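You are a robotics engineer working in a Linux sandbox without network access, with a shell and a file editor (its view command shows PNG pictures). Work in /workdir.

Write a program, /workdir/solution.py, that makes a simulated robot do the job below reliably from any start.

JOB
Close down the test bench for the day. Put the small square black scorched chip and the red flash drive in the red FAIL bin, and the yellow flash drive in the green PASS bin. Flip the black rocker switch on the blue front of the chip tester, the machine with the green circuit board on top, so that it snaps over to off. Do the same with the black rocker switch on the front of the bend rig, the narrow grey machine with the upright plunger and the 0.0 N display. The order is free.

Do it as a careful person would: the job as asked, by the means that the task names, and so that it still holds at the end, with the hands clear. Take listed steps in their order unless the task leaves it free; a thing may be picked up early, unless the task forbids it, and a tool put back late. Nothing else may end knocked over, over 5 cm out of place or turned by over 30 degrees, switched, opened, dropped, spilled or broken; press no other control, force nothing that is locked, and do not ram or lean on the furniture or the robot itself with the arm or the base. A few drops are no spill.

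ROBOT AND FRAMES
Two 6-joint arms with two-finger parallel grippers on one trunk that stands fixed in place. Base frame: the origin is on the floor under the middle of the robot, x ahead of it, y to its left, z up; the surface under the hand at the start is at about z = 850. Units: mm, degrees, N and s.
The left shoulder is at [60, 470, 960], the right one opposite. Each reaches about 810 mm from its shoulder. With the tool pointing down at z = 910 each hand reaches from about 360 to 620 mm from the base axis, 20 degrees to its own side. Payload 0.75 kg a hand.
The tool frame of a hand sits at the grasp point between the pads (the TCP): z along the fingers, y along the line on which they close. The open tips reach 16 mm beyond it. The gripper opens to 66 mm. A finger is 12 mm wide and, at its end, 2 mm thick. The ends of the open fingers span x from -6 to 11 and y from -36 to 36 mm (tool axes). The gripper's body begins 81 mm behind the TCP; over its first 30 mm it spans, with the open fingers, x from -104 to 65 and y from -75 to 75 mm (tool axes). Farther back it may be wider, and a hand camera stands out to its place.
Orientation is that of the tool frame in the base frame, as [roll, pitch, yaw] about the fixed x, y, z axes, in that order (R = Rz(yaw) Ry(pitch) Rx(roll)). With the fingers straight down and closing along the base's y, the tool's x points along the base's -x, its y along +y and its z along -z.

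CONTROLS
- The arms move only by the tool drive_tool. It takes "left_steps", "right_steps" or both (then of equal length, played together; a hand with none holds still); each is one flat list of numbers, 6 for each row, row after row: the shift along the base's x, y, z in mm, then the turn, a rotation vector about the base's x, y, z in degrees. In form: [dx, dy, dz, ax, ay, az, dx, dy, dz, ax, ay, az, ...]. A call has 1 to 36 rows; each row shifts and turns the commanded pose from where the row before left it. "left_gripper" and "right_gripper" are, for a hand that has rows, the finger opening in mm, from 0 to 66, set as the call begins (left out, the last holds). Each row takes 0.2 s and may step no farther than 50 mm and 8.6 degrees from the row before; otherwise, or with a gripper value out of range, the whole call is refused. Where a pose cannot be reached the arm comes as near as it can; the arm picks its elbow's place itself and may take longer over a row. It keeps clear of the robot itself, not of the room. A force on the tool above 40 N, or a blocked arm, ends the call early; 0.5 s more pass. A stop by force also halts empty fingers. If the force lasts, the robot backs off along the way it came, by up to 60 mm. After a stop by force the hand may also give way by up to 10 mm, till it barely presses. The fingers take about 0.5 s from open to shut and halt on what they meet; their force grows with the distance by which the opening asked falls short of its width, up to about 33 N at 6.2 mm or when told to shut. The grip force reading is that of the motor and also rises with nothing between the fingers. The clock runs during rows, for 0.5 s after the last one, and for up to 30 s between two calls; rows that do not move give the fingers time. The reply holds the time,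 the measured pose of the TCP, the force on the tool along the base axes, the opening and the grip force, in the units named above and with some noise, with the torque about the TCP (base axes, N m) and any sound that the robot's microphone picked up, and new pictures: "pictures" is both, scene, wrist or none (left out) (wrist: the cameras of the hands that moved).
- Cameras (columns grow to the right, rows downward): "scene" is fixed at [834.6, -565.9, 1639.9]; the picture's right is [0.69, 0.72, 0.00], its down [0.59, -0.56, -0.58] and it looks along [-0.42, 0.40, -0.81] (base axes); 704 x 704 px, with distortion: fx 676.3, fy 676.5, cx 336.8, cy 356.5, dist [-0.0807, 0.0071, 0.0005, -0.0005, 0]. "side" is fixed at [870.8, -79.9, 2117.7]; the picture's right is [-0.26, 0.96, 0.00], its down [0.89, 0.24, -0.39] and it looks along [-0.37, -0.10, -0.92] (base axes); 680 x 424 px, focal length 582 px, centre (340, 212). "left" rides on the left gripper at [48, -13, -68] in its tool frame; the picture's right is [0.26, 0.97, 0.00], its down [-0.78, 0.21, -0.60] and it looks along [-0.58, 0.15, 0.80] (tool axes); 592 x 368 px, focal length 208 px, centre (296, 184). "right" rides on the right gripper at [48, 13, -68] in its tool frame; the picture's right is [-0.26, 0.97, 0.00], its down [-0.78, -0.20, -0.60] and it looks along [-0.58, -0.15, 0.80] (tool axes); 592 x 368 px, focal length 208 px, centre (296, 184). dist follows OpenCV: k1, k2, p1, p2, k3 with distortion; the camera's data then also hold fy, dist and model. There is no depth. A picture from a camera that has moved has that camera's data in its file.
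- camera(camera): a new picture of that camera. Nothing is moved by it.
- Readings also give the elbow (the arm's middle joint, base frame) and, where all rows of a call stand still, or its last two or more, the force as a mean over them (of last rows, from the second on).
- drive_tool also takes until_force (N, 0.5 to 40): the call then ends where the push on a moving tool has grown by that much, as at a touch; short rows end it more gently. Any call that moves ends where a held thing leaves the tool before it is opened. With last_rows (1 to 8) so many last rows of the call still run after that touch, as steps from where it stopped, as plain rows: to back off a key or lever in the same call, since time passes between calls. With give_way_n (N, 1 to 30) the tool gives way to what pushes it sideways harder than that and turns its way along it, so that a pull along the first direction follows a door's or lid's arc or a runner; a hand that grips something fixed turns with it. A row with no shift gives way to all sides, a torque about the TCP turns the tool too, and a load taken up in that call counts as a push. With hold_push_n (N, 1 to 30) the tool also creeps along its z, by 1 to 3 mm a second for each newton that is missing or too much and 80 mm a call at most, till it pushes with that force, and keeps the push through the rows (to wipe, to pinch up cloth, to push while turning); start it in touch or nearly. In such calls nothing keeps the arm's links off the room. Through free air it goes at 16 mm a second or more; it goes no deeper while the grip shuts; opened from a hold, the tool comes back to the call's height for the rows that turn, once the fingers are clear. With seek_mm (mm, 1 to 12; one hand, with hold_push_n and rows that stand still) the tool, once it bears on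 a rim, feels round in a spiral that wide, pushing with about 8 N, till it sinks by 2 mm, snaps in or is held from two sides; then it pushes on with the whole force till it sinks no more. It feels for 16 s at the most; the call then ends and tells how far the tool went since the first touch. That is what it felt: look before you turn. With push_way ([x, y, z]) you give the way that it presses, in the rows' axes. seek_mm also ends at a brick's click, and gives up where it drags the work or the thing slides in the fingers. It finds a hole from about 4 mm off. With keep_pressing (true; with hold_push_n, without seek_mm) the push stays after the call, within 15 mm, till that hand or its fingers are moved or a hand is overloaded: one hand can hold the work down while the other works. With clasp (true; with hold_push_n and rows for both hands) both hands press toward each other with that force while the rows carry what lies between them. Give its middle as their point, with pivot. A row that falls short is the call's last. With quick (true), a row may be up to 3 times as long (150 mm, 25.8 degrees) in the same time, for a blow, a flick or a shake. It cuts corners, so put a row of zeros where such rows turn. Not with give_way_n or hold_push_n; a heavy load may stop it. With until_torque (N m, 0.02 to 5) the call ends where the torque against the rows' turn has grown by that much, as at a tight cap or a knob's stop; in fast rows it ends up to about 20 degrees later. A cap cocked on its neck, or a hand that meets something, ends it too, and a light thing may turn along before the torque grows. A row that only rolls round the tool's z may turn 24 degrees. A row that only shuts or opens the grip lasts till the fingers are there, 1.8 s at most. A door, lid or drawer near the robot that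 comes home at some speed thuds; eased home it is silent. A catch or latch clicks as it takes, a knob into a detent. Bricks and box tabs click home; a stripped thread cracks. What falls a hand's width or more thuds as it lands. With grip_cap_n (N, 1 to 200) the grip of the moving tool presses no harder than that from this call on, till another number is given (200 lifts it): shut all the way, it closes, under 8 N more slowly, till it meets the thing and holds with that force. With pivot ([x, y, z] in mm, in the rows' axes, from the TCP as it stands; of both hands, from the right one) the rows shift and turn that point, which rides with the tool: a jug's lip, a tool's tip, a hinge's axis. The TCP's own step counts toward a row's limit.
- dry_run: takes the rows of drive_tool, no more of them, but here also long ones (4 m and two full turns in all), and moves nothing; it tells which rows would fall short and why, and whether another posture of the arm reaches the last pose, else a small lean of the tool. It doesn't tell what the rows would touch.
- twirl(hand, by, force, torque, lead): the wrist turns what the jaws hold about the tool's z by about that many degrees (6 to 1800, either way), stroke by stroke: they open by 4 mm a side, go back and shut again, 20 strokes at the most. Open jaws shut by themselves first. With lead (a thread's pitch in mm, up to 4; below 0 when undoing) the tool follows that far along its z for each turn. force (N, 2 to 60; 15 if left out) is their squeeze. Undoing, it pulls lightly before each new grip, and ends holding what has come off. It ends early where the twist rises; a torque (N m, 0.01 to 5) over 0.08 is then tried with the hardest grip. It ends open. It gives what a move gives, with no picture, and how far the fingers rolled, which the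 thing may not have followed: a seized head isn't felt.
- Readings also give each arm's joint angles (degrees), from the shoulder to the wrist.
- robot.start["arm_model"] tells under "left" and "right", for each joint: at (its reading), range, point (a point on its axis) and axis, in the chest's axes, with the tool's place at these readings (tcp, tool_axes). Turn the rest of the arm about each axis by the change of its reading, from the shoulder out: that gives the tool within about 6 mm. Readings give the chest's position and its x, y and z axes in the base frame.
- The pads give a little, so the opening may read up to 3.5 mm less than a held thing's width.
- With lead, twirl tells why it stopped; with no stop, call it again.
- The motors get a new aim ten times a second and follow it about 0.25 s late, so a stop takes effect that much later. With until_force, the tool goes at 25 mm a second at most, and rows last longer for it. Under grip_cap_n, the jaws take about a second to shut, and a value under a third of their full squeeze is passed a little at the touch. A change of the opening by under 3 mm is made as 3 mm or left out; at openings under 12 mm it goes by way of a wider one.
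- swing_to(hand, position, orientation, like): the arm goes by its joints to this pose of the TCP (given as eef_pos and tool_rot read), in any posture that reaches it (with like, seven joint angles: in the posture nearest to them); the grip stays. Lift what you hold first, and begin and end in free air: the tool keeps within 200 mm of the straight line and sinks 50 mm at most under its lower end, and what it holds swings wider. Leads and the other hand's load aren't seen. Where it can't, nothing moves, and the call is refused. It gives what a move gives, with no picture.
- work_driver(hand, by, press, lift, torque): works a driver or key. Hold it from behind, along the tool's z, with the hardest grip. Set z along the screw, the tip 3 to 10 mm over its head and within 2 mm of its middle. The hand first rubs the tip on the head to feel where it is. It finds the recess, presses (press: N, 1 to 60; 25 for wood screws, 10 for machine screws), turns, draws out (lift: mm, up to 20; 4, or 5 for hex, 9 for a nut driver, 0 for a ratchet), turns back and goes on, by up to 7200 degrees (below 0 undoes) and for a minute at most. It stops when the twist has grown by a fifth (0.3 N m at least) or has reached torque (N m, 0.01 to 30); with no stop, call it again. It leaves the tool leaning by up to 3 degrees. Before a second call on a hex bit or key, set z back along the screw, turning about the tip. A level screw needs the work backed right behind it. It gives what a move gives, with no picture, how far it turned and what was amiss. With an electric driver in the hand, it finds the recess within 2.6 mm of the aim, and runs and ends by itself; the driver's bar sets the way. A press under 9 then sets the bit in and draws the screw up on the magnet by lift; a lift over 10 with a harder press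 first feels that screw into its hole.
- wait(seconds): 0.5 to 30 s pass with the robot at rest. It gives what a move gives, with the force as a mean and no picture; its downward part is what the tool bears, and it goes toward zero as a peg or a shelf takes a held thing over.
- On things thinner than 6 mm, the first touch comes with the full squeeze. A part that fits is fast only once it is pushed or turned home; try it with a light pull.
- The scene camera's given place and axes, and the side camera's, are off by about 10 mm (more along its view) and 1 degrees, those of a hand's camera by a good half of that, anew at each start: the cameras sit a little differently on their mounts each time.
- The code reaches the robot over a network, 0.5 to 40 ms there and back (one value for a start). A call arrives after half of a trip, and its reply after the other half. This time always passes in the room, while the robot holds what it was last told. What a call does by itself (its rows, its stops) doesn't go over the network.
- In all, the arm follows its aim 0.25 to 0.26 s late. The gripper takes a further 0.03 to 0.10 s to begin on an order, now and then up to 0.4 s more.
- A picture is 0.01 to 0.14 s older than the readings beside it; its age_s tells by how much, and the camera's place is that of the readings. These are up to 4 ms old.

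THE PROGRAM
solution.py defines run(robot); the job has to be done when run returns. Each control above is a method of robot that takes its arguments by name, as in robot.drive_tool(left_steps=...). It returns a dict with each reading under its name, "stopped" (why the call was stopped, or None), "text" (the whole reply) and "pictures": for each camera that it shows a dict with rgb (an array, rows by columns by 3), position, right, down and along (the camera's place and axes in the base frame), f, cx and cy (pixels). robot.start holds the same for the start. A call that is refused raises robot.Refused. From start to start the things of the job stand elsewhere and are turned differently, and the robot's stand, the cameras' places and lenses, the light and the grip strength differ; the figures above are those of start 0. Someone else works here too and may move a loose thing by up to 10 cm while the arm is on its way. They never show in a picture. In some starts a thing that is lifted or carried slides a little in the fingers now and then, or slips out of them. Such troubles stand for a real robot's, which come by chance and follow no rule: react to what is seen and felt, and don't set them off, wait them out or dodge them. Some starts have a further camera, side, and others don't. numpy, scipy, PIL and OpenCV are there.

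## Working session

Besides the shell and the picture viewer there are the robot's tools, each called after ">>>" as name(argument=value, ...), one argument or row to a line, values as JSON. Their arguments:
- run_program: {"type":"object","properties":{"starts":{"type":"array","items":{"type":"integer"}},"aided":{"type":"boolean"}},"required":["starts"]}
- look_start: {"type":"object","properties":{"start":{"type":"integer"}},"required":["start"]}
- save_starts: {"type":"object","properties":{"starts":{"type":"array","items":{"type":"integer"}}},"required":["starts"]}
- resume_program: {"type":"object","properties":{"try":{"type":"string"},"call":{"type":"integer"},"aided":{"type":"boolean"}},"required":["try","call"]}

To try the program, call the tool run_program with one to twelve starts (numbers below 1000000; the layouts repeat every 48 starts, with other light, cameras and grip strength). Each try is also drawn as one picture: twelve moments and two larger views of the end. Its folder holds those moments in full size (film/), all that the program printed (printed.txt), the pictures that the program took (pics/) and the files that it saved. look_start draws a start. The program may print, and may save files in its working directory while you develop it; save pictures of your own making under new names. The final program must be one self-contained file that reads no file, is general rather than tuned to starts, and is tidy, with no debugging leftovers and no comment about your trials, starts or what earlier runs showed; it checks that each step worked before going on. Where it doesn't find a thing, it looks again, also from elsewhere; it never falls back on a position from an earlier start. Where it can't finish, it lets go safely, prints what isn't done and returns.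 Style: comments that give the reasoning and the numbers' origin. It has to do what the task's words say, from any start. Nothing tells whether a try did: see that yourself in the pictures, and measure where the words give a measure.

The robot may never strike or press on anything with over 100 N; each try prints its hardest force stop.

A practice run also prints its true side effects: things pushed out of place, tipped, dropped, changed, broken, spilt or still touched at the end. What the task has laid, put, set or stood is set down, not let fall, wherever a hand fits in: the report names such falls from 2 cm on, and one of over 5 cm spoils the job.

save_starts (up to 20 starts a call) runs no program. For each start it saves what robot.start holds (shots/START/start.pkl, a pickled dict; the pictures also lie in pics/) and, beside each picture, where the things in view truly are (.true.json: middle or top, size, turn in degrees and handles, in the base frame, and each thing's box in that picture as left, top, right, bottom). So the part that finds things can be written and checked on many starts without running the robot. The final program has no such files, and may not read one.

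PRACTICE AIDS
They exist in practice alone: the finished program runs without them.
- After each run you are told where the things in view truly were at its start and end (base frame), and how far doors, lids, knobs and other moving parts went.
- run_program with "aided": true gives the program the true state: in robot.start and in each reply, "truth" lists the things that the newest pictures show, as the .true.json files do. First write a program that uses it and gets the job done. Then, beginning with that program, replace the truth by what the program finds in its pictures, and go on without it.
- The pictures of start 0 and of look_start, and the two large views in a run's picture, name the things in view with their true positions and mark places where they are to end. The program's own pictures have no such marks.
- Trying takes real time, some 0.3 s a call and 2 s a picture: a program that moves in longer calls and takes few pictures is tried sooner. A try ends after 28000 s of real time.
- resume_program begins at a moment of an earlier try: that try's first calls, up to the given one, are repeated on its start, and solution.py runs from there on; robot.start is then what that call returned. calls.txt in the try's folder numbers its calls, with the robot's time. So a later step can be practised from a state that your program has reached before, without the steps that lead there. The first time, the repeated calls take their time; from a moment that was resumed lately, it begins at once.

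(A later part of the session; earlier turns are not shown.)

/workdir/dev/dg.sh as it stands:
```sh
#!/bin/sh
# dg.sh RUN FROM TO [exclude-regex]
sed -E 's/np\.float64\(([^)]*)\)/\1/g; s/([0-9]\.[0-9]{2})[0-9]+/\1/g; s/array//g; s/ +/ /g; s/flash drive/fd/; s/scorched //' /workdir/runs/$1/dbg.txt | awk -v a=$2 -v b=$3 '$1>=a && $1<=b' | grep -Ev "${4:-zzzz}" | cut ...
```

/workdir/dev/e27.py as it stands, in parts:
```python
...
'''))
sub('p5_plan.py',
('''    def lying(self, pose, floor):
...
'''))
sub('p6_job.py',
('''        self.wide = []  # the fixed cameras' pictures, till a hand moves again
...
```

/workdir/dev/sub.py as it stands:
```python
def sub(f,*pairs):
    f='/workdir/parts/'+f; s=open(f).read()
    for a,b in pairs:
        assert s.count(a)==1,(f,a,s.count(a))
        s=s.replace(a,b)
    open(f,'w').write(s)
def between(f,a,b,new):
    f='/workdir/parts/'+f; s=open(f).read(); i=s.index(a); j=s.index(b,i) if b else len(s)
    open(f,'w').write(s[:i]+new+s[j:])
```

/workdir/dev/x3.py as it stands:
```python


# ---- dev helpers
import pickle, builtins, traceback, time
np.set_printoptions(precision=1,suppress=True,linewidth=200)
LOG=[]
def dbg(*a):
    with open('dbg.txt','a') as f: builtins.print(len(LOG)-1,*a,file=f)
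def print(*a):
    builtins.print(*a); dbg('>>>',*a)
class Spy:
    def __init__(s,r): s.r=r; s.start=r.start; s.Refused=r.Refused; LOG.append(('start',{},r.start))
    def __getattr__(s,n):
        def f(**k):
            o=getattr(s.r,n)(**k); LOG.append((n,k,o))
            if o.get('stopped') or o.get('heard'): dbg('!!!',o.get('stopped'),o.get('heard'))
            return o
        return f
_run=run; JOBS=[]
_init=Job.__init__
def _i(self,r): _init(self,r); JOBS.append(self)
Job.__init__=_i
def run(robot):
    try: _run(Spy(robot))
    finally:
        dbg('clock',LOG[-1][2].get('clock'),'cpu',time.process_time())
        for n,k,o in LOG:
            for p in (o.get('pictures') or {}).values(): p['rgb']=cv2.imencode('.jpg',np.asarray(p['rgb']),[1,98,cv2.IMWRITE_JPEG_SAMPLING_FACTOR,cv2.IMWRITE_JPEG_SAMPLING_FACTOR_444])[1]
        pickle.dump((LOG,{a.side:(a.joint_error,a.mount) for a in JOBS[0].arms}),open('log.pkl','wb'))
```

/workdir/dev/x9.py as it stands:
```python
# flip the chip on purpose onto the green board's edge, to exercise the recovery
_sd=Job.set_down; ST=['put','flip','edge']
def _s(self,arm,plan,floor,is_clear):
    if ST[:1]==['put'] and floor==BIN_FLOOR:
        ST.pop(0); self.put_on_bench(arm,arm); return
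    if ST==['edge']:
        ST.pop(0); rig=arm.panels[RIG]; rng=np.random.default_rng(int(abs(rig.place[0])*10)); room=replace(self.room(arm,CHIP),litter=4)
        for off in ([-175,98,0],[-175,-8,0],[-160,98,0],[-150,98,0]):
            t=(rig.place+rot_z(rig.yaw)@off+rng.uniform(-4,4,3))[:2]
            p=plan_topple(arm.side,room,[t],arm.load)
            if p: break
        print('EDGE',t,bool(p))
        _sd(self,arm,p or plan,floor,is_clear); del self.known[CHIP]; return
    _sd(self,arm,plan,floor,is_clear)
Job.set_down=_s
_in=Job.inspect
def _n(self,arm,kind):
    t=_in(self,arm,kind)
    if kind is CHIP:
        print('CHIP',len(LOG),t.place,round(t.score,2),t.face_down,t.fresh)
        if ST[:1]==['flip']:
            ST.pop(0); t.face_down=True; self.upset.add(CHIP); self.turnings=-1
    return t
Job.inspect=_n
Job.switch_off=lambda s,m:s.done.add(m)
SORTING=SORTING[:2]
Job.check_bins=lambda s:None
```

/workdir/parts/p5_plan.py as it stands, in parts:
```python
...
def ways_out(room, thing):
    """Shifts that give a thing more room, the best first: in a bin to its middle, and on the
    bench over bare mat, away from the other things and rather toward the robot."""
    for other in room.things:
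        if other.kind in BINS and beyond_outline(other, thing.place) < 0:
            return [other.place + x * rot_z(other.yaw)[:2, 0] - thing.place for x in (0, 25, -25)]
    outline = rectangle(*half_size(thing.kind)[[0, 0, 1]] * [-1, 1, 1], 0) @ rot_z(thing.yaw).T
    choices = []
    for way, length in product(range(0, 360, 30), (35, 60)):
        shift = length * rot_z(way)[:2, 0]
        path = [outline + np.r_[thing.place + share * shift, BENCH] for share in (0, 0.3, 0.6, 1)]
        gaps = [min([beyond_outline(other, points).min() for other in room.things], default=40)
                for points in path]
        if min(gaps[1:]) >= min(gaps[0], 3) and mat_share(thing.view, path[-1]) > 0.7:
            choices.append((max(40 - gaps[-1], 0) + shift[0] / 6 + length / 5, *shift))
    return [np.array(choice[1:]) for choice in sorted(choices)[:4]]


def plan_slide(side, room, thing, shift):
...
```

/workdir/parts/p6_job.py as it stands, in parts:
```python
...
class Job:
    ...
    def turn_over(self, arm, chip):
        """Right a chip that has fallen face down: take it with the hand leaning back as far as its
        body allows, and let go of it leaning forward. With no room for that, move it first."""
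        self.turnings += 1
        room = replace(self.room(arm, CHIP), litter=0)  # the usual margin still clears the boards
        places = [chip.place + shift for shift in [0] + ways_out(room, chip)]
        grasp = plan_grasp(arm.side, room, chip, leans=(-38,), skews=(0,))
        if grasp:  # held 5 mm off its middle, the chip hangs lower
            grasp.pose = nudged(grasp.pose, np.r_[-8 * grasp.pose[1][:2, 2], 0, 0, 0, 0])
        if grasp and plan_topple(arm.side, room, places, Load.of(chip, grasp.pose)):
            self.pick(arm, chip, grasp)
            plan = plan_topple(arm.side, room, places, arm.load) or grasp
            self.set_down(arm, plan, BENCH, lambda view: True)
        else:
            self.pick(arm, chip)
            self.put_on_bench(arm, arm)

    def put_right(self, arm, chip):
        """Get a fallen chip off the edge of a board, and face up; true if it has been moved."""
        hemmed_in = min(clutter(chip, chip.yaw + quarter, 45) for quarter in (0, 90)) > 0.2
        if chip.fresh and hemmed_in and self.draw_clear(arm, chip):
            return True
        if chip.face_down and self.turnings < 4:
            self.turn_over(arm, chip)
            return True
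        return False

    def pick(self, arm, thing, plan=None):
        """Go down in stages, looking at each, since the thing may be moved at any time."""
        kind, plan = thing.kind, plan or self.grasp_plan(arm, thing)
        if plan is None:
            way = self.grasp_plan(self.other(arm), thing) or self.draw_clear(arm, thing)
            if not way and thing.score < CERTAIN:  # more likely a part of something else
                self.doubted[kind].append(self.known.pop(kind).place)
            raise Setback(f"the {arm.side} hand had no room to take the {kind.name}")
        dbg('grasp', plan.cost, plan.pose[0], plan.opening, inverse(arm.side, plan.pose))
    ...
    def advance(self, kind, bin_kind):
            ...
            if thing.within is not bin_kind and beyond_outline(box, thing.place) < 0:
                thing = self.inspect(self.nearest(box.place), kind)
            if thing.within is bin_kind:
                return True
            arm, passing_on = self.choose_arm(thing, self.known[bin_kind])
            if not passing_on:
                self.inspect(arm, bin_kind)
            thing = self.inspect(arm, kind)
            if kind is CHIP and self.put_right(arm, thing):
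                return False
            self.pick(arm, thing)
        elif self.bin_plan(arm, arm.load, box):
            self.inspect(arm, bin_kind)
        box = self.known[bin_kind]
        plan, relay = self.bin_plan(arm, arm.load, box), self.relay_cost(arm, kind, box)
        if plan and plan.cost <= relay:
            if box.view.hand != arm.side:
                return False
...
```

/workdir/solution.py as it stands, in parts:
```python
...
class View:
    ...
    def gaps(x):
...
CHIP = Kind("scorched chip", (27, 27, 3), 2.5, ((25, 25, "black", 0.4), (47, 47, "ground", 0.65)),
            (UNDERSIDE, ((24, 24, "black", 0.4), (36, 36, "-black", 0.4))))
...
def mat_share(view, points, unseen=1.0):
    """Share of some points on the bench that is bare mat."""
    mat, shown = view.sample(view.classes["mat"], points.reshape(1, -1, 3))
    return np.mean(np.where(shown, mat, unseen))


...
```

>>> run_program(
  starts=[25,31,20,34],
  aided=true,
)

```text
start 25: the program ran to its end; ended at 380 s after 223 calls; force stops 0; side effects: chip d tipped; board a was pushed out of place; picture: runs/028_start25/film.png
truly, at the start (base frame, mm): chip tester power switch middle [706.0, 427.0, 888.0], turned to 7.0 degrees (shut -7.0, open 7.0); bend rig power switch middle [722.0, 195.0, 883.0], turned to 7.0 degrees (shut -7.0, open 7.0); flash drive middle [337.0, 236.0, 855.0], turned 149.0 degrees; fail bin middle [350.0, 90.0, 875.0], turned -152.0 degrees; flash drive middle [301.0, 375.0, 855.0], turned -162.0 degrees; pass bin middle [343.0, 611.0, 875.0], turned -144.0 degrees; scorched chip middle [554.0, 350.0, 852.0], turned -137.0 degrees; flash module middle [535.0, 72.0, 851.0], turned -81.0 degrees; memory card middle [547.0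, -27.0, 852.0], turned -76.0 degrees; test board middle [545.0, 218.0, 852.0], turned -83.0 degrees; plastic tweezers middle [675.0, 378.0, 854.0], turned -78.0 degrees; chip tester start button middle [705.0, 471.0, 899.0], slid to -0.0 (shut 0.0, open 2.0); chip tester test dial middle [693.0, 537.0, 894.0], turned to -30.0 degrees (shut -30.0, open 30.0); flash module middle [590.0, 81.0, 851.0], turned -92.0 degrees; cleanroom wiper middle [579.0, -140.0, 853.0], its own corners [[519.0, -94.0, 851.0], [517.0, -100.0, 851.0], [522.0, -101.0, 852.0], [529.0, -97.0, 854.0]], 30% lying open; test bench drives drawer middle [339.0, 425.0, 667.0], slid to 0.0 (shut 0.0, open 380.0)
truly, at the end (base frame, mm): chip tester power switch middle [706.0, 427.0, 888.0], turned to 7.0 degrees (shut -7.0, open 7.0); bend rig power switch middle [722.0, 195.0, 883.0], turned to 7.0 degrees (shut -7.0, open 7.0); flash drive middle [321.0, 234.0, 855.0], turned 125.0 degrees; fail bin middle [347.0, 88.0, 875.0], turned -150.0 degrees; flash drive middle [336.0, 613.0, 858.0], turned -168.0 degrees; pass bin middle [343.0, 611.0, 875.0], turned -144.0 degrees; scorched chip middle [362.0, 298.0, 853.0], turned 87.0 degrees; test board middle [382.0, 230.0, 852.0], turned -66.0 degrees; solid-state drive middle [603.0, -404.0, 855.0], turned 3.0 degrees; solid-state drive middle [610.0, -509.0, 855.0], turned 4.0 degrees; antistatic foam pad middle [606.0, -629.0, 863.0]; solid-state drive middle [596.0, -299.0, 855.0], turned 6.0 degrees; drive copier mode dial middle [688.0, -485.0, 891.0], turned to -60.0 degrees (shut -60.0, open 60.0); chip tester test dial middle [693.0, 537.0, 894.0], turned to -30.0 degrees (shut -30.0, open 30.0); chip tester start button middle [705.0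, 471.0, 899.0], slid to -0.0 (shut 0.0, open 2.0); test bench drives drawer middle [339.0, 425.0, 667.0], slid to 0.0 (shut 0.0, open 380.0)
truly, parts that move: chip tester power switch turns from -7 (shut) to 7 (open) degrees: 7 at the start, 7 to 7 on the way, 7 at the end; bend rig power switch turns from -7 (shut) to 7 (open) degrees: 7 at the start, 7 to 7 on the way, 7 at the end; chip tester start button slides from 0 (shut) to 2 (open) mm: -0 at the start, -0 to -0 on the way, -0 at the end; chip tester test dial turns from -30 (shut) to 30 (open) degrees: -30 at the start, -30 to -30 on the way, -30 at the end; test bench drives drawer slides from 0 (shut) to 380 (open) mm: 0 at the start, 0 to 0 on the way, 0 at the end; drive copier mode dial turns from -60 (shut) to 60 (open) degrees: -60 at the start, -60 to -60 on the way, -60 at the end; bend rig zero button slides from 0 (shut) to 2 (open) mm: -0 at the start, -0 to -0 on the way, -0 at the end; bend rig ram slides from 0 (shut) to 20 (open) mm: -0 at the start, -0 to -0 on the way, -0 at the end
CHIP 77 [558.2 349.2] 0.86 False False
EDGE [550.  279.9] True
CHIP 104 [553.8 289.8] 0.49 True True
Setback: the scorched chip is not where it was thought to be.
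CHIP 127 [516.8 292.8] 0.48 True True
Setback: the scorched chip is not where it was thought to be.
CHIP 150 [477.3 295.8] 0.49 True True
Setback: the scorched chip is not where it was thought to be.
Setback: the scorched chip is not where it was thought to be.
CHIP 182 [437.8 297.8] 0.48 True True
Setback: the scorched chip is not where it was thought to be.
CHIP 206 [400.8 299.8] 0.48 True True
Setback: the scorched chip is not where it was thought to be.
Not done: the scorched chip is not seen in the FAIL bin.

start 31: the program ran to its end; ended at 314 s after 180 calls; force stops 0; side effects: none; picture: runs/028_start31/film.png
truly, at the start (base frame, mm): chip tester power switch middle [732.0, 133.0, 888.0], turned to 7.0 degrees (shut -7.0, open 7.0); bend rig power switch middle [719.0, -100.0, 883.0], turned to 7.0 degrees (shut -7.0, open 7.0); flash drive middle [311.0, 96.0, 855.0], turned 149.0 degrees; fail bin middle [278.0, -131.0, 875.0], turned -176.0 degrees; flash drive middle [527.0, 153.0, 855.0], turned -42.0 degrees; pass bin middle [396.0, 320.0, 875.0], turned 150.0 degrees; scorched chip middle [554.0, 79.0, 852.0], turned 18.0 degrees; flash module middle [507.0, -198.0, 851.0], turned -88.0 degrees; test board middle [535.0, -54.0, 852.0], turned -90.0 degrees; flash module middle [562.0, -196.0, 851.0], turned -99.0 degrees; memory card middle [506.0, -298.0, 852.0], turned -83.0 degrees; test bench drives drawer middle [368.0, 176.0, 667.0], slid to 0.0 (shut 0.0, open 380.0); test board middle [639.0, -65.0, 852.0], turned -97.0 degrees; memory module middle [630.0, -225.0, 852.0], turned -91.0 degrees
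truly, at the end (base frame, mm): chip tester power switch middle [732.0, 133.0, 888.0], turned to 7.0 degrees (shut -7.0, open 7.0); bend rig power switch middle [719.0, -100.0, 883.0], turned to 7.0 degrees (shut -7.0, open 7.0); flash drive middle [311.0, 96.0, 855.0], turned 149.0 degrees; fail bin middle [278.0, -131.0, 875.0], turned -176.0 degrees; flash drive middle [357.0, 246.0, 858.0], turned -37.0 degrees; pass bin middle [349.0, 251.0, 875.0], turned 150.0 degrees; scorched chip middle [276.0, -95.0, 855.0], turned 96.0 degrees; cleanroom wiper middle [536.0, -415.0, 853.0], its own corners [[482.0, -361.0, 851.0], [480.0, -367.0, 851.0], [485.0, -369.0, 852.0], [492.0, -365.0, 854.0]], 30% lying open; solid-state drive middle [521.0, -574.0, 855.0], turned -1.0 degrees; memory card middle [506.0, -298.0, 852.0], turned -83.0 degrees; solid-state drive middle [515.0, -679.0, 855.0], turned -4.0 degrees; solvent dispenser middle [632.0, -565.0, 894.0], turned -93.0 degrees; log book middle [681.0, 510.0, 874.0], turned -91.0 degrees; log book middle [680.0, 510.0, 858.0], turned -91.0 degrees; antistatic brush middle [660.0, -410.0, 857.0], turned -90.0 degrees; flash module middle [507.0, -198.0, 851.0], turned -88.0 degrees
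truly, parts that move: chip tester power switch turns from -7 (shut) to 7 (open) degrees: 7 at the start, 7 to 7 on the way, 7 at the end; bend rig power switch turns from -7 (shut) to 7 (open) degrees: 7 at the start, 7 to 7 on the way, 7 at the end; test bench drives drawer slides from 0 (shut) to 380 (open) mm: 0 at the start, 0 to 0 on the way, 0 at the end; desiccator nitrogen valve turns from 0 (shut) to 90 (open) degrees: -0 at the start, -0 to -0 on the way, -0 at the end; chip tester test dial turns from -30 (shut) to 30 (open) degrees: -30 at the start, -30 to -30 on the way, -30 at the end; chip tester start button slides from 0 (shut) to 2 (open) mm: -0 at the start, -0 to -0 on the way, -0 at the end; desiccator door turns from 0 (shut) to 105 (open) degrees: 0 at the start, 0 to 0 on the way, 0 at the end; bend rig zero button slides from 0 (shut) to 2 (open) mm: -0 at the start, -0 to -0 on the way, -0 at the end
Setback: the place for the yellow flash drive has changed.
CHIP 80 [548.  70.] 0.86 False False
EDGE [549.7  -4.9] True
Setback: the scorched chip left the fingers.
CHIP 110 [535.  101.5] 0.81 True True
CHIP 137 [535.6 104.7] 0.87 False False
CHIP 180 [275.2 -95.2] 0.85 False False
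The bench is closed down.

start 20: the program ran to its end; ended at 296 s after 177 calls; force stops 0; side effects: none; picture: runs/028_start20/film.png
truly, at the start (base frame, mm): chip tester power switch middle [743.0, 486.0, 888.0], turned to 7.0 degrees (shut -7.0, open 7.0); bend rig power switch middle [766.0, 254.0, 883.0], turned to 7.0 degrees (shut -7.0, open 7.0); flash drive middle [407.0, 367.0, 855.0], turned -130.0 degrees; fail bin middle [436.0, 125.0, 875.0], turned 156.0 degrees; flash drive middle [476.0, 406.0, 855.0], turned -158.0 degrees; pass bin middle [403.0, 712.0, 875.0], turned 67.0 degrees; scorched chip middle [541.0, 385.0, 852.0], turned -117.0 degrees; memory card middle [568.0, 24.0, 852.0], turned -74.0 degrees; flash module middle [553.0, 123.0, 851.0], turned -79.0 degrees; test board middle [559.0, 269.0, 852.0], turned -81.0 degrees; flash module middle [608.0, 133.0, 851.0], turned -90.0 degrees; cleanroom wiper middle [632.0, -86.0, 853.0], its own corners [[571.0, -41.0, 851.0], [569.0, -47.0, 851.0], [574.0, -48.0, 852.0], [581.0, -43.0, 854.0]], 30% lying open; plastic tweezers middle [684.0, 432.0, 854.0], turned -76.0 degrees; test board middle [664.0, 274.0, 852.0], turned -88.0 degrees; memory module middle [680.0, 115.0, 852.0], turned -82.0 degrees; chip tester start button middle [741.0, 529.0, 899.0], slid to -0.0 (shut 0.0, open 2.0)
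truly, at the end (base frame, mm): chip tester power switch middle [743.0, 486.0, 888.0], turned to 7.0 degrees (shut -7.0, open 7.0); bend rig power switch middle [766.0, 254.0, 883.0], turned to 7.0 degrees (shut -7.0, open 7.0); flash drive middle [407.0, 367.0, 855.0], turned -130.0 degrees; fail bin middle [436.0, 125.0, 875.0], turned 156.0 degrees; flash drive middle [396.0, 708.0, 858.0], turned -142.0 degrees; pass bin middle [403.0, 712.0, 875.0], turned 67.0 degrees; scorched chip middle [451.0, 157.0, 855.0], turned -17.0 degrees; test board middle [524.0, 273.0, 852.0], turned -81.0 degrees; solid-state drive middle [645.0, -456.0, 855.0], turned 6.0 degrees; solid-state drive middle [635.0, -351.0, 855.0], turned 5.0 degrees; antistatic foam pad middle [674.0, -574.0, 863.0]; plastic tweezers middle [684.0, 432.0, 854.0], turned -76.0 degrees; solid-state drive middle [625.0, -247.0, 855.0], turned 8.0 degrees; test bench drives drawer middle [376.0, 472.0, 667.0], slid to 0.0 (shut 0.0, open 380.0); chip tester start button middle [741.0, 529.0, 899.0], slid to -0.0 (shut 0.0, open 2.0); chip tester test dial middle [726.0, 595.0, 894.0], turned to -30.0 degrees (shut -30.0, open 30.0)
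truly, parts that move: chip tester power switch turns from -7 (shut) to 7 (open) degrees: 7 at the start, 7 to 7 on the way, 7 at the end; bend rig power switch turns from -7 (shut) to 7 (open) degrees: 7 at the start, 7 to 7 on the way, 7 at the end; chip tester start button slides from 0 (shut) to 2 (open) mm: -0 at the start, -0 to -0 on the way, -0 at the end; test bench drives drawer slides from 0 (shut) to 380 (open) mm: 0 at the start, 0 to 0 on the way, 0 at the end; bend rig zero button slides from 0 (shut) to 2 (open) mm: -0 at the start, -0 to -0 on the way, -0 at the end; chip tester test dial turns from -30 (shut) to 30 (open) degrees: -30 at the start, -30 to -30 on the way, -30 at the end; bend rig ram slides from 0 (shut) to 20 (open) mm: -0 at the start, -0 to -0 on the way, -0 at the end; drive copier mode dial turns from -60 (shut) to 60 (open) degrees: -60 at the start, -60 to -60 on the way, -60 at the end
CHIP 78 [545.  378.5] 0.84 False False
EDGE [586.2 327.6] True
CHIP 113 [584.9 338.6] 0.62 True True
CHIP 129 [547.9 341.6] 0.61 True False
CHIP 155 [551.5 355. ] 0.84 False False
CHIP 177 [452.8 150.8] 0.83 False False
The bench is closed down.

start 34: the program ran to its end; ended at 300 s after 177 calls; force stops 0; side effects: none; picture: runs/028_start34/film.png
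truly, at the start (base frame, mm): chip tester power switch middle [724.0, -153.0, 888.0], turned to 7.0 degrees (shut -7.0, open 7.0); bend rig power switch middle [719.0, -386.0, 883.0], turned to 7.0 degrees (shut -7.0, open 7.0); flash drive middle [306.0, -130.0, 855.0], turned 166.0 degrees; fail bin middle [428.0, -432.0, 875.0], turned -174.0 degrees; flash drive middle [380.0, -171.0, 855.0], turned -135.0 degrees; pass bin middle [327.0, 30.0, 875.0], turned -115.0 degrees; scorched chip middle [560.0, -228.0, 852.0], turned -42.0 degrees; test board middle [562.0, -347.0, 852.0], turned -88.0 degrees; flash module middle [539.0, -492.0, 851.0], turned -86.0 degrees; log book middle [659.0, 222.0, 874.0], turned -89.0 degrees; log book middle [658.0, 222.0, 858.0], turned -88.0 degrees; flash module middle [594.0, -488.0, 851.0], turned -97.0 degrees; test board middle [667.0, -354.0, 852.0], turned -95.0 degrees; memory card middle [542.0, -592.0, 852.0], turned -81.0 degrees
truly, at the end (base frame, mm): chip tester power switch middle [724.0, -153.0, 888.0], turned to 7.0 degrees (shut -7.0, open 7.0); bend rig power switch middle [719.0, -386.0, 883.0], turned to 7.0 degrees (shut -7.0, open 7.0); flash drive middle [306.0, -130.0, 855.0], turned 166.0 degrees; fail bin middle [428.0, -432.0, 875.0], turned -174.0 degrees; flash drive middle [326.0, 28.0, 858.0], turned -113.0 degrees; pass bin middle [327.0, 30.0, 875.0], turned -115.0 degrees; scorched chip middle [425.0, -397.0, 855.0], turned 172.0 degrees; flash module middle [539.0, -492.0, 851.0], turned -86.0 degrees; test board middle [529.0, -353.0, 852.0], turned -87.0 degrees; memory card middle [542.0, -592.0, 852.0], turned -81.0 degrees; flash module middle [594.0, -488.0, 851.0], turned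 -97.0 degrees; cleanroom wiper middle [547.0, -707.0, 853.0], its own corners [[491.0, -656.0, 851.0], [489.0, -661.0, 851.0], [494.0, -663.0, 852.0], [501.0, -659.0, 854.0]], 30% lying open; memory module middle [664.0, -514.0, 852.0], turned -89.0 degrees; test board middle [667.0, -354.0, 852.0], turned -95.0 degrees; bend rig zero button middle [722.0, -344.0, 894.0], slid to -0.0 (shut 0.0, open 2.0); log book middle [659.0, 222.0, 874.0], turned -89.0 degrees
truly, parts that move: chip tester power switch turns from -7 (shut) to 7 (open) degrees: 7 at the start, 7 to 7 on the way, 7 at the end; bend rig power switch turns from -7 (shut) to 7 (open) degrees: 7 at the start, 7 to 7 on the way, 7 at the end; bend rig zero button slides from 0 (shut) to 2 (open) mm: -0 at the start, -0 to -0 on the way, -0 at the end; bend rig ram slides from 0 (shut) to 20 (open) mm: -0 at the start, -0 to -0 on the way, -0 at the end; chip tester start button slides from 0 (shut) to 2 (open) mm: -0 at the start, -0 to -0 on the way, -0 at the end; chip tester test dial turns from -30 (shut) to 30 (open) degrees: -30 at the start, -30 to -30 on the way, -30 at the end; desiccator door turns from 0 (shut) to 105 (open) degrees: 0 at the start, 0 to 0 on the way, 0 at the end; chip tester socket lid turns from 0 (shut) to 105 (open) degrees: -0 at the start, -0 to -0 on the way, -0 at the end
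CHIP 79 [ 562. -235.] 0.82 False False
EDGE [ 545.8 -286.1] True
CHIP 107 [ 547.5 -280.8] 0.5 True True
Setback: the scorched chip is not where it was thought to be.
CHIP 128 [ 509.5 -284.3] 0.51 True True
CHIP 154 [ 507.2 -273.3] 0.8 False False
CHIP 177 [ 424.2 -402.8] 0.9 False False
The bench is closed down.
```

```bash
cd /workdir/dev && python3 - <<'E'
from sub import *
between('p6_job.py','    def put_right(','    def pick(','')
sub('p6_job.py',('''            if kind is CHIP and self.put_right(arm, thing):
''','''            if thing.face_down and self.turnings < 4:
                self.turn_over(arm, thing)
'''))
E
cd ..; cat parts/p*.py dev/x3.py dev/x9.py > solution.py
```

```text
(no output)
```

>>> run_program(
  starts=[25,34,27],
  aided=true,
)

```text
start 25: the program ran to its end; ended at 487 s after 274 calls; force stops 1, the hardest at 40 N; side effects: chip d tipped; picture: runs/029_start25/film.png
truly, at the start (base frame, mm): chip tester power switch middle [706.0, 427.0, 888.0], turned to 7.0 degrees (shut -7.0, open 7.0); bend rig power switch middle [722.0, 195.0, 883.0], turned to 7.0 degrees (shut -7.0, open 7.0); flash drive middle [337.0, 236.0, 855.0], turned 149.0 degrees; fail bin middle [350.0, 90.0, 875.0], turned -152.0 degrees; flash drive middle [301.0, 375.0, 855.0], turned -162.0 degrees; pass bin middle [343.0, 611.0, 875.0], turned -144.0 degrees; scorched chip middle [554.0, 350.0, 852.0], turned -137.0 degrees; flash module middle [535.0, 72.0, 851.0], turned -81.0 degrees; memory card middle [547.0, -27.0, 852.0], turned -76.0 degrees; test board middle [545.0, 218.0, 852.0], turned -83.0 degrees; plastic tweezers middle [675.0, 378.0, 854.0], turned -78.0 degrees; chip tester start button middle [705.0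, 471.0, 899.0], slid to -0.0 (shut 0.0, open 2.0); chip tester test dial middle [693.0, 537.0, 894.0], turned to -30.0 degrees (shut -30.0, open 30.0); flash module middle [590.0, 81.0, 851.0], turned -92.0 degrees; cleanroom wiper middle [579.0, -140.0, 853.0], its own corners [[519.0, -94.0, 851.0], [517.0, -100.0, 851.0], [522.0, -101.0, 852.0], [529.0, -97.0, 854.0]], 30% lying open; test bench drives drawer middle [339.0, 425.0, 667.0], slid to 0.0 (shut 0.0, open 380.0)
truly, at the end (base frame, mm): chip tester power switch middle [706.0, 427.0, 888.0], turned to 7.0 degrees (shut -7.0, open 7.0); bend rig power switch middle [722.0, 195.0, 883.0], turned to 7.0 degrees (shut -7.0, open 7.0); flash drive middle [337.0, 236.0, 855.0], turned 149.0 degrees; fail bin middle [350.0, 90.0, 875.0], turned -152.0 degrees; flash drive middle [337.0, 612.0, 858.0], turned -169.0 degrees; pass bin middle [343.0, 611.0, 875.0], turned -144.0 degrees; scorched chip middle [548.0, 275.0, 854.0], turned 167.0 degrees; solid-state drive middle [603.0, -404.0, 855.0], turned 3.0 degrees; solid-state drive middle [610.0, -509.0, 855.0], turned 4.0 degrees; antistatic foam pad middle [606.0, -629.0, 863.0]; solid-state drive middle [596.0, -299.0, 855.0], turned 6.0 degrees; drive copier mode dial middle [688.0, -485.0, 891.0], turned to -60.0 degrees (shut -60.0, open 60.0); test board middle [521.0, 214.0, 852.0], turned -85.0 degrees; chip tester test dial middle [693.0, 537.0, 894.0], turned to -30.0 degrees (shut -30.0, open 30.0); chip tester start button middle [705.0, 471.0, 899.0], slid to -0.0 (shut 0.0, open 2.0); drive copier start button middle [700.0, -549.0, 896.0], slid to -0.0 (shut 0.0, open 2.0)
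truly, parts that move: chip tester power switch turns from -7 (shut) to 7 (open) degrees: 7 at the start, 7 to 7 on the way, 7 at the end; bend rig power switch turns from -7 (shut) to 7 (open) degrees: 7 at the start, 7 to 7 on the way, 7 at the end; chip tester start button slides from 0 (shut) to 2 (open) mm: -0 at the start, -0 to -0 on the way, -0 at the end; chip tester test dial turns from -30 (shut) to 30 (open) degrees: -30 at the start, -30 to -30 on the way, -30 at the end; test bench drives drawer slides from 0 (shut) to 380 (open) mm: 0 at the start, 0 to 0 on the way, 0 at the end; drive copier mode dial turns from -60 (shut) to 60 (open) degrees: -60 at the start, -60 to -60 on the way, -60 at the end; bend rig zero button slides from 0 (shut) to 2 (open) mm: -0 at the start, -0 to -0 on the way, -0 at the end; bend rig ram slides from 0 (shut) to 20 (open) mm: -0 at the start, -0 to -0 on the way, -0 at the end
CHIP 77 [558. 349.] 0.86 False False
EDGE [549.6 278.6] True
CHIP 104 [547.9 289.3] 0.45 True True
Setback: the fingers missed the scorched chip.
CHIP 123 [546.9 298.3] 0.63 True True
Setback: the scorched chip is not where it was thought to be.
CHIP 154 [548.4 279.8] 0.44 True True
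CHIP 178 [556.5 288.2] 0.65 True False
Setback: the scorched chip is not where it was thought to be.
CHIP 210 [543.4 275. ] 0.42 True True
Setback: the scorched chip has moved.
CHIP 223 [544.2 274.8] 0.42 True True
Setback: the scorched chip has moved.
CHIP 235 [544.4 274.5] 0.43 True True
Setback: the scorched chip has moved.
CHIP 247 [544.2 274.8] 0.43 True True
Setback: the scorched chip has moved.
CHIP 260 [544.4 274.5] 0.43 True True
Setback: the fingers missed the scorched chip.
Not done: the scorched chip is not seen in the FAIL bin.

start 34: the program ran to its end; ended at 265 s after 156 calls; force stops 0; side effects: none; picture: runs/029_start34/film.png
truly, at the start (base frame, mm): chip tester power switch middle [724.0, -153.0, 888.0], turned to 7.0 degrees (shut -7.0, open 7.0); bend rig power switch middle [719.0, -386.0, 883.0], turned to 7.0 degrees (shut -7.0, open 7.0); flash drive middle [306.0, -130.0, 855.0], turned 166.0 degrees; fail bin middle [428.0, -432.0, 875.0], turned -174.0 degrees; flash drive middle [380.0, -171.0, 855.0], turned -135.0 degrees; pass bin middle [327.0, 30.0, 875.0], turned -115.0 degrees; scorched chip middle [560.0, -228.0, 852.0], turned -42.0 degrees; test board middle [562.0, -347.0, 852.0], turned -88.0 degrees; flash module middle [539.0, -492.0, 851.0], turned -86.0 degrees; log book middle [659.0, 222.0, 874.0], turned -89.0 degrees; log book middle [658.0, 222.0, 858.0], turned -88.0 degrees; flash module middle [594.0, -488.0, 851.0], turned -97.0 degrees; test board middle [667.0, -354.0, 852.0], turned -95.0 degrees; memory card middle [542.0, -592.0, 852.0], turned -81.0 degrees
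truly, at the end (base frame, mm): chip tester power switch middle [724.0, -153.0, 888.0], turned to 7.0 degrees (shut -7.0, open 7.0); bend rig power switch middle [719.0, -386.0, 883.0], turned to 7.0 degrees (shut -7.0, open 7.0); flash drive middle [306.0, -130.0, 855.0], turned 166.0 degrees; fail bin middle [428.0, -432.0, 875.0], turned -174.0 degrees; flash drive middle [326.0, 28.0, 858.0], turned -117.0 degrees; pass bin middle [327.0, 30.0, 875.0], turned -115.0 degrees; scorched chip middle [439.0, -397.0, 855.0], turned -5.0 degrees; flash module middle [539.0, -492.0, 851.0], turned -86.0 degrees; memory card middle [542.0, -592.0, 852.0], turned -81.0 degrees; test board middle [569.0, -359.0, 852.0], turned -89.0 degrees; flash module middle [594.0, -488.0, 851.0], turned -97.0 degrees; cleanroom wiper middle [547.0, -707.0, 853.0], its own corners [[491.0, -656.0, 851.0], [489.0, -661.0, 851.0], [494.0, -663.0, 852.0], [501.0, -659.0, 854.0]], 30% lying open; memory module middle [664.0, -514.0, 852.0], turned -89.0 degrees; test board middle [667.0, -354.0, 852.0], turned -95.0 degrees; bend rig zero button middle [722.0, -344.0, 894.0], slid to -0.0 (shut 0.0, open 2.0); log book middle [659.0, 222.0, 874.0], turned -89.0 degrees
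truly, parts that move: chip tester power switch turns from -7 (shut) to 7 (open) degrees: 7 at the start, 7 to 7 on the way, 7 at the end; bend rig power switch turns from -7 (shut) to 7 (open) degrees: 7 at the start, 7 to 7 on the way, 7 at the end; bend rig zero button slides from 0 (shut) to 2 (open) mm: -0 at the start, -0 to -0 on the way, -0 at the end; bend rig ram slides from 0 (shut) to 20 (open) mm: -0 at the start, -0 to -0 on the way, -0 at the end; chip tester start button slides from 0 (shut) to 2 (open) mm: -0 at the start, -0 to -0 on the way, -0 at the end; chip tester test dial turns from -30 (shut) to 30 (open) degrees: -30 at the start, -30 to -30 on the way, -30 at the end; desiccator door turns from 0 (shut) to 105 (open) degrees: 0 at the start, 0 to 0 on the way, 0 at the end; chip tester socket lid turns from 0 (shut) to 105 (open) degrees: -0 at the start, -0 to -0 on the way, -0 at the end
CHIP 79 [ 561.5 -235. ] 0.82 False False
EDGE [ 548.7 -293.1] True
CHIP 108 [ 548.6 -283.3] 0.46 True True
CHIP 132 [ 549.2 -278.9] 0.81 False False
CHIP 156 [ 437.8 -402.2] 0.87 False False
The bench is closed down.

start 27: the program ran to its end; ended at 259 s after 154 calls; force stops 0; side effects: none; picture: runs/029_start27/film.png
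truly, at the start (base frame, mm): chip tester power switch middle [715.0, -260.0, 888.0], turned to 7.0 degrees (shut -7.0, open 7.0); bend rig power switch middle [703.0, -493.0, 883.0], turned to 7.0 degrees (shut -7.0, open 7.0); flash drive middle [472.0, -250.0, 855.0], turned -172.0 degrees; fail bin middle [341.0, -511.0, 875.0], turned 60.0 degrees; flash drive middle [555.0, -284.0, 855.0], turned -119.0 degrees; pass bin middle [480.0, -84.0, 875.0], turned 176.0 degrees; scorched chip middle [497.0, -326.0, 852.0], turned 92.0 degrees; test board middle [518.0, -437.0, 852.0], turned -90.0 degrees; flash module middle [491.0, -581.0, 851.0], turned -88.0 degrees; flash module middle [546.0, -579.0, 851.0], turned -99.0 degrees; memory card middle [491.0, -681.0, 852.0], turned -83.0 degrees; test board middle [623.0, -448.0, 852.0], turned -97.0 degrees; memory module middle [614.0, -607.0, 852.0], turned -91.0 degrees; plastic tweezers middle [666.0, -295.0, 854.0], turned -85.0 degrees; bend rig zero button middle [707.0, -452.0, 894.0], slid to -0.0 (shut 0.0, open 2.0)
truly, at the end (base frame, mm): chip tester power switch middle [715.0, -260.0, 888.0], turned to 7.0 degrees (shut -7.0, open 7.0); bend rig power switch middle [703.0, -493.0, 883.0], turned to 7.0 degrees (shut -7.0, open 7.0); flash drive middle [472.0, -250.0, 855.0], turned -172.0 degrees; fail bin middle [341.0, -511.0, 875.0], turned 60.0 degrees; flash drive middle [477.0, -97.0, 858.0], turned -160.0 degrees; pass bin middle [480.0, -84.0, 875.0], turned 176.0 degrees; scorched chip middle [374.0, -528.0, 855.0], turned -128.0 degrees; flash module middle [491.0, -581.0, 851.0], turned -88.0 degrees; test board middle [518.0, -437.0, 852.0], turned -90.0 degrees; flash module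 middle [546.0, -579.0, 851.0], turned -99.0 degrees; memory card middle [491.0, -681.0, 852.0], turned -83.0 degrees; test board middle [623.0, -448.0, 852.0], turned -97.0 degrees; memory module middle [614.0, -607.0, 852.0], turned -91.0 degrees; bend rig zero button middle [707.0, -452.0, 894.0], slid to -0.0 (shut 0.0, open 2.0); plastic tweezers middle [666.0, -295.0, 854.0], turned -85.0 degrees; cleanroom wiper middle [520.0, -809.0, 853.0], its own corners [[466.0, -755.0, 851.0], [464.0, -761.0, 851.0], [469.0, -763.0, 852.0], [476.0, -759.0, 854.0]], 30% lying open
truly, parts that move: chip tester power switch turns from -7 (shut) to 7 (open) degrees: 7 at the start, 7 to 7 on the way, 7 at the end; bend rig power switch turns from -7 (shut) to 7 (open) degrees: 7 at the start, 7 to 7 on the way, 7 at the end; bend rig zero button slides from 0 (shut) to 2 (open) mm: -0 at the start, -0 to -0 on the way, -0 at the end; bend rig ram slides from 0 (shut) to 20 (open) mm: -0 at the start, -0 to -0 on the way, -0 at the end; chip tester start button slides from 0 (shut) to 2 (open) mm: -0 at the start, -0 to -0 on the way, -0 at the end; chip tester test dial turns from -30 (shut) to 30 (open) degrees: -30 at the start, -30 to -30 on the way, -30 at the end; desiccator door turns from 0 (shut) to 105 (open) degrees: 0 at the start, 0 to 0 on the way, 0 at the end; chip tester socket lid turns from 0 (shut) to 105 (open) degrees: -0 at the start, -0 to -0 on the way, -0 at the end
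CHIP 79 [ 491.8 -317.2] 0.86 False False
EDGE [ 533.6 -381. ] True
Setback: the scorched chip left the fingers.
CHIP 106 [ 608.6 -330.5] 0.81 True True
CHIP 134 [ 602.6 -325.8] 0.87 False False
CHIP 154 [ 370.8 -521.2] 0.88 False False
The bench is closed down.
```

```bash
cd /workdir; sh dev/dg.sh 029_start25 100 212 'bin \[|fd' | cut -c1-170 | head -70
```

```text
103 see chip [547.9 289.3] 52 0.45 None
103 >>> CHIP 104 [547.9 289.3] 0.45 True True
103 grasp 143.80 [539.6 278.6 864.5] 51.0 [-35.5 37.7 80. 41.9 67.1 73.9]
105 close 1 [-4.2 -2.2] 0 0.48 [0.4 0.2 1.3]
107 close 0.45 [-4.2 -1.7] 1 0.48 [-1. -2.2 1.3]
109 close 0.18 [-4.2 -1.7] 2 0.48 [-0.1 0.7 -1.1]
113 landed -0.11
114 close 0 [-2.1 -1.3] 1 0.49 [ 1.3 -0.4 -0.1]
115 width 0.0
116 >>> Setback: the fingers missed the chip.
116 choice left 75.79 (38.27, 137.55)
120 see chip [544.2 296.6] 9 0.63 None
122 see chip [546.9 298.3] 8 0.63 None
122 >>> CHIP 123 [546.9 298.3] 0.63 True True
122 grasp 69.68 [545. 311.8 864.5] 51.0 [ -4.5 33.1 88.5 -45. 58.3 -78. ]
124 close 1 [-3.2 4.2] -1 0.65 [0.5 1.1 3.4]
126 close 0.45 [-3. 4.2] 0 0.65 [-0.2 1.9 0.8]
128 close 0.18 [-2.8 4. ] 0 0.66 [0.4 0.1 0.6]
131 landed -1.69
132 close 0 [-2.6 3.6] 0 0.66 [-0. -0. -1.7]
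133 width 25.8
135 release 88.71 [550.6 308.7 879.5] [ 0.5 52.7 61.1 -56.4 94.9 120.3]
138 landed -0.99
140 choice left 0.02 (38.77, 137.93)
144 see chip [677.1 385. ] 21 0.47 None
146 see chip [557.6 169.5] 14 0.47 None
146 >>> Setback: the chip is not where it was thought to be.
149 locate chip [(([534.6, 282.5]), 0.54), (([494.1, 262.5]), 0.42)]
149 choice left 6.43 (39.12, 132.90)
153 see chip [548.4 279.8] 1 0.44 None
153 >>> CHIP 154 [548.4 279.8] 0.44 True True
153 grasp 122.79 [548.1 293.4 864.5] 51.0 [ -6.3 36.4 82.4 -43.1 63.4 -76.5]
156 close 1 [-2.8 2.8] 2 0.48 [-0.4 2.4 -1.8]
158 close 0.45 [-2. 2.3] -2 0.49 [ 0.8 -0.5 1.6]
160 close 0.18 [-1.8 3.4] -3 0.49 [ 0.2 0.6 -0.1]
164 landed -1.45
165 close 0 [-0.1 4. ] 85 0.49 [ 1.1 -2. -1.5]
166 width 22.2
168 release 104.48 [552.4 290.1 878.5] [ -1.6 54.5 57.7 -56.7 95.6 118.8]
171 landed -2.04
173 choice left 0.02 (38.27, 137.43)
175 see chip [554.7 287.4] -3 0.67 None
177 see chip [556.5 288.2] 84 0.65 None
177 >>> CHIP 178 [556.5 288.2] 0.65 True False
177 grasp 70.81 [557.9 301.7 864.5] 51.0 [ -5.1 40.7 74.3 -40.6 71.1 -73.4]
179 close 1 [-1.8 3.8] -1 0.65 [-1.2 1.7 0. ]
181 close 0.45 [-1.6 3.7] 0 0.66 [0.4 1.7 1.5]
183 close 0.18 [-1.4 3.7] 0 0.66 [-0.2 0.6 -0.5]
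187 landed -2.03
188 close 0 [-1.3 3.8] 0 0.66 [ 0.9 -0.9 -2. ]
189 width 25.9
191 release 92.08 [560.3 298.6 878.6] [ -0.6 55.6 55.6 -56.8 96.1 117.9]
194 landed -1.22
196 choice left 0.03 (38.27, 137.55)
200 see chip [684.7 363.8] 31 0.51 None
202 see chip [682.7 366.8] 19 0.48 None
202 >>> Setback: the chip is not where it was thought to be.
205 locate chip [(([545.2, 273.3]), 0.6), (([557.2, 156.8]), 0.44)]
205 choice left 7.13 (38.63, 132.52)
209 see chip [543.4 275. ] 3 0.42 None
209 >>> CHIP 210 [543.4 275. ] 0.42 True True
209 grasp 64.42 [543. 272.6 866. ] 55.0 [-22.2 39.1 68.2 -0. 72.6 76.8]
212 close 1 [-1.2 -2.8] -1 0.49 [0.4 0.1 0.3]
```

```bash
cd /workdir/dev && python3 - <<'E'
from sub import *
sub('p5_plan.py',('''        if min(gaps[1:]) >= min(gaps[0], 3) and mat_share(thing.view, path[-1]) > 0.7:
            choices.append((max(40 - gaps[-1], 0) + shift[0] / 6 + length / 5, *shift))
''','''        if min(gaps[1:]) >= min(gaps[0], 3) and mat_share(thing.view, path[-1]) > 0.7:
            littered = 1 - mat_share(thing.view, path[-1] + 1.5 * outline)
            cost = max(40 - gaps[-1], 0) + 60 * littered + shift[0] / 6 + length / 5
            choices.append((cost, *shift))
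'''))
sub('p6_job.py',('for shift in [0] + ways_out(room, chip)]','for shift in ways_out(room, chip) or [0]]'))
E
cd .. && cat parts/p*.py dev/x3.py dev/x9.py > solution.py
```

```text
(no output)
```

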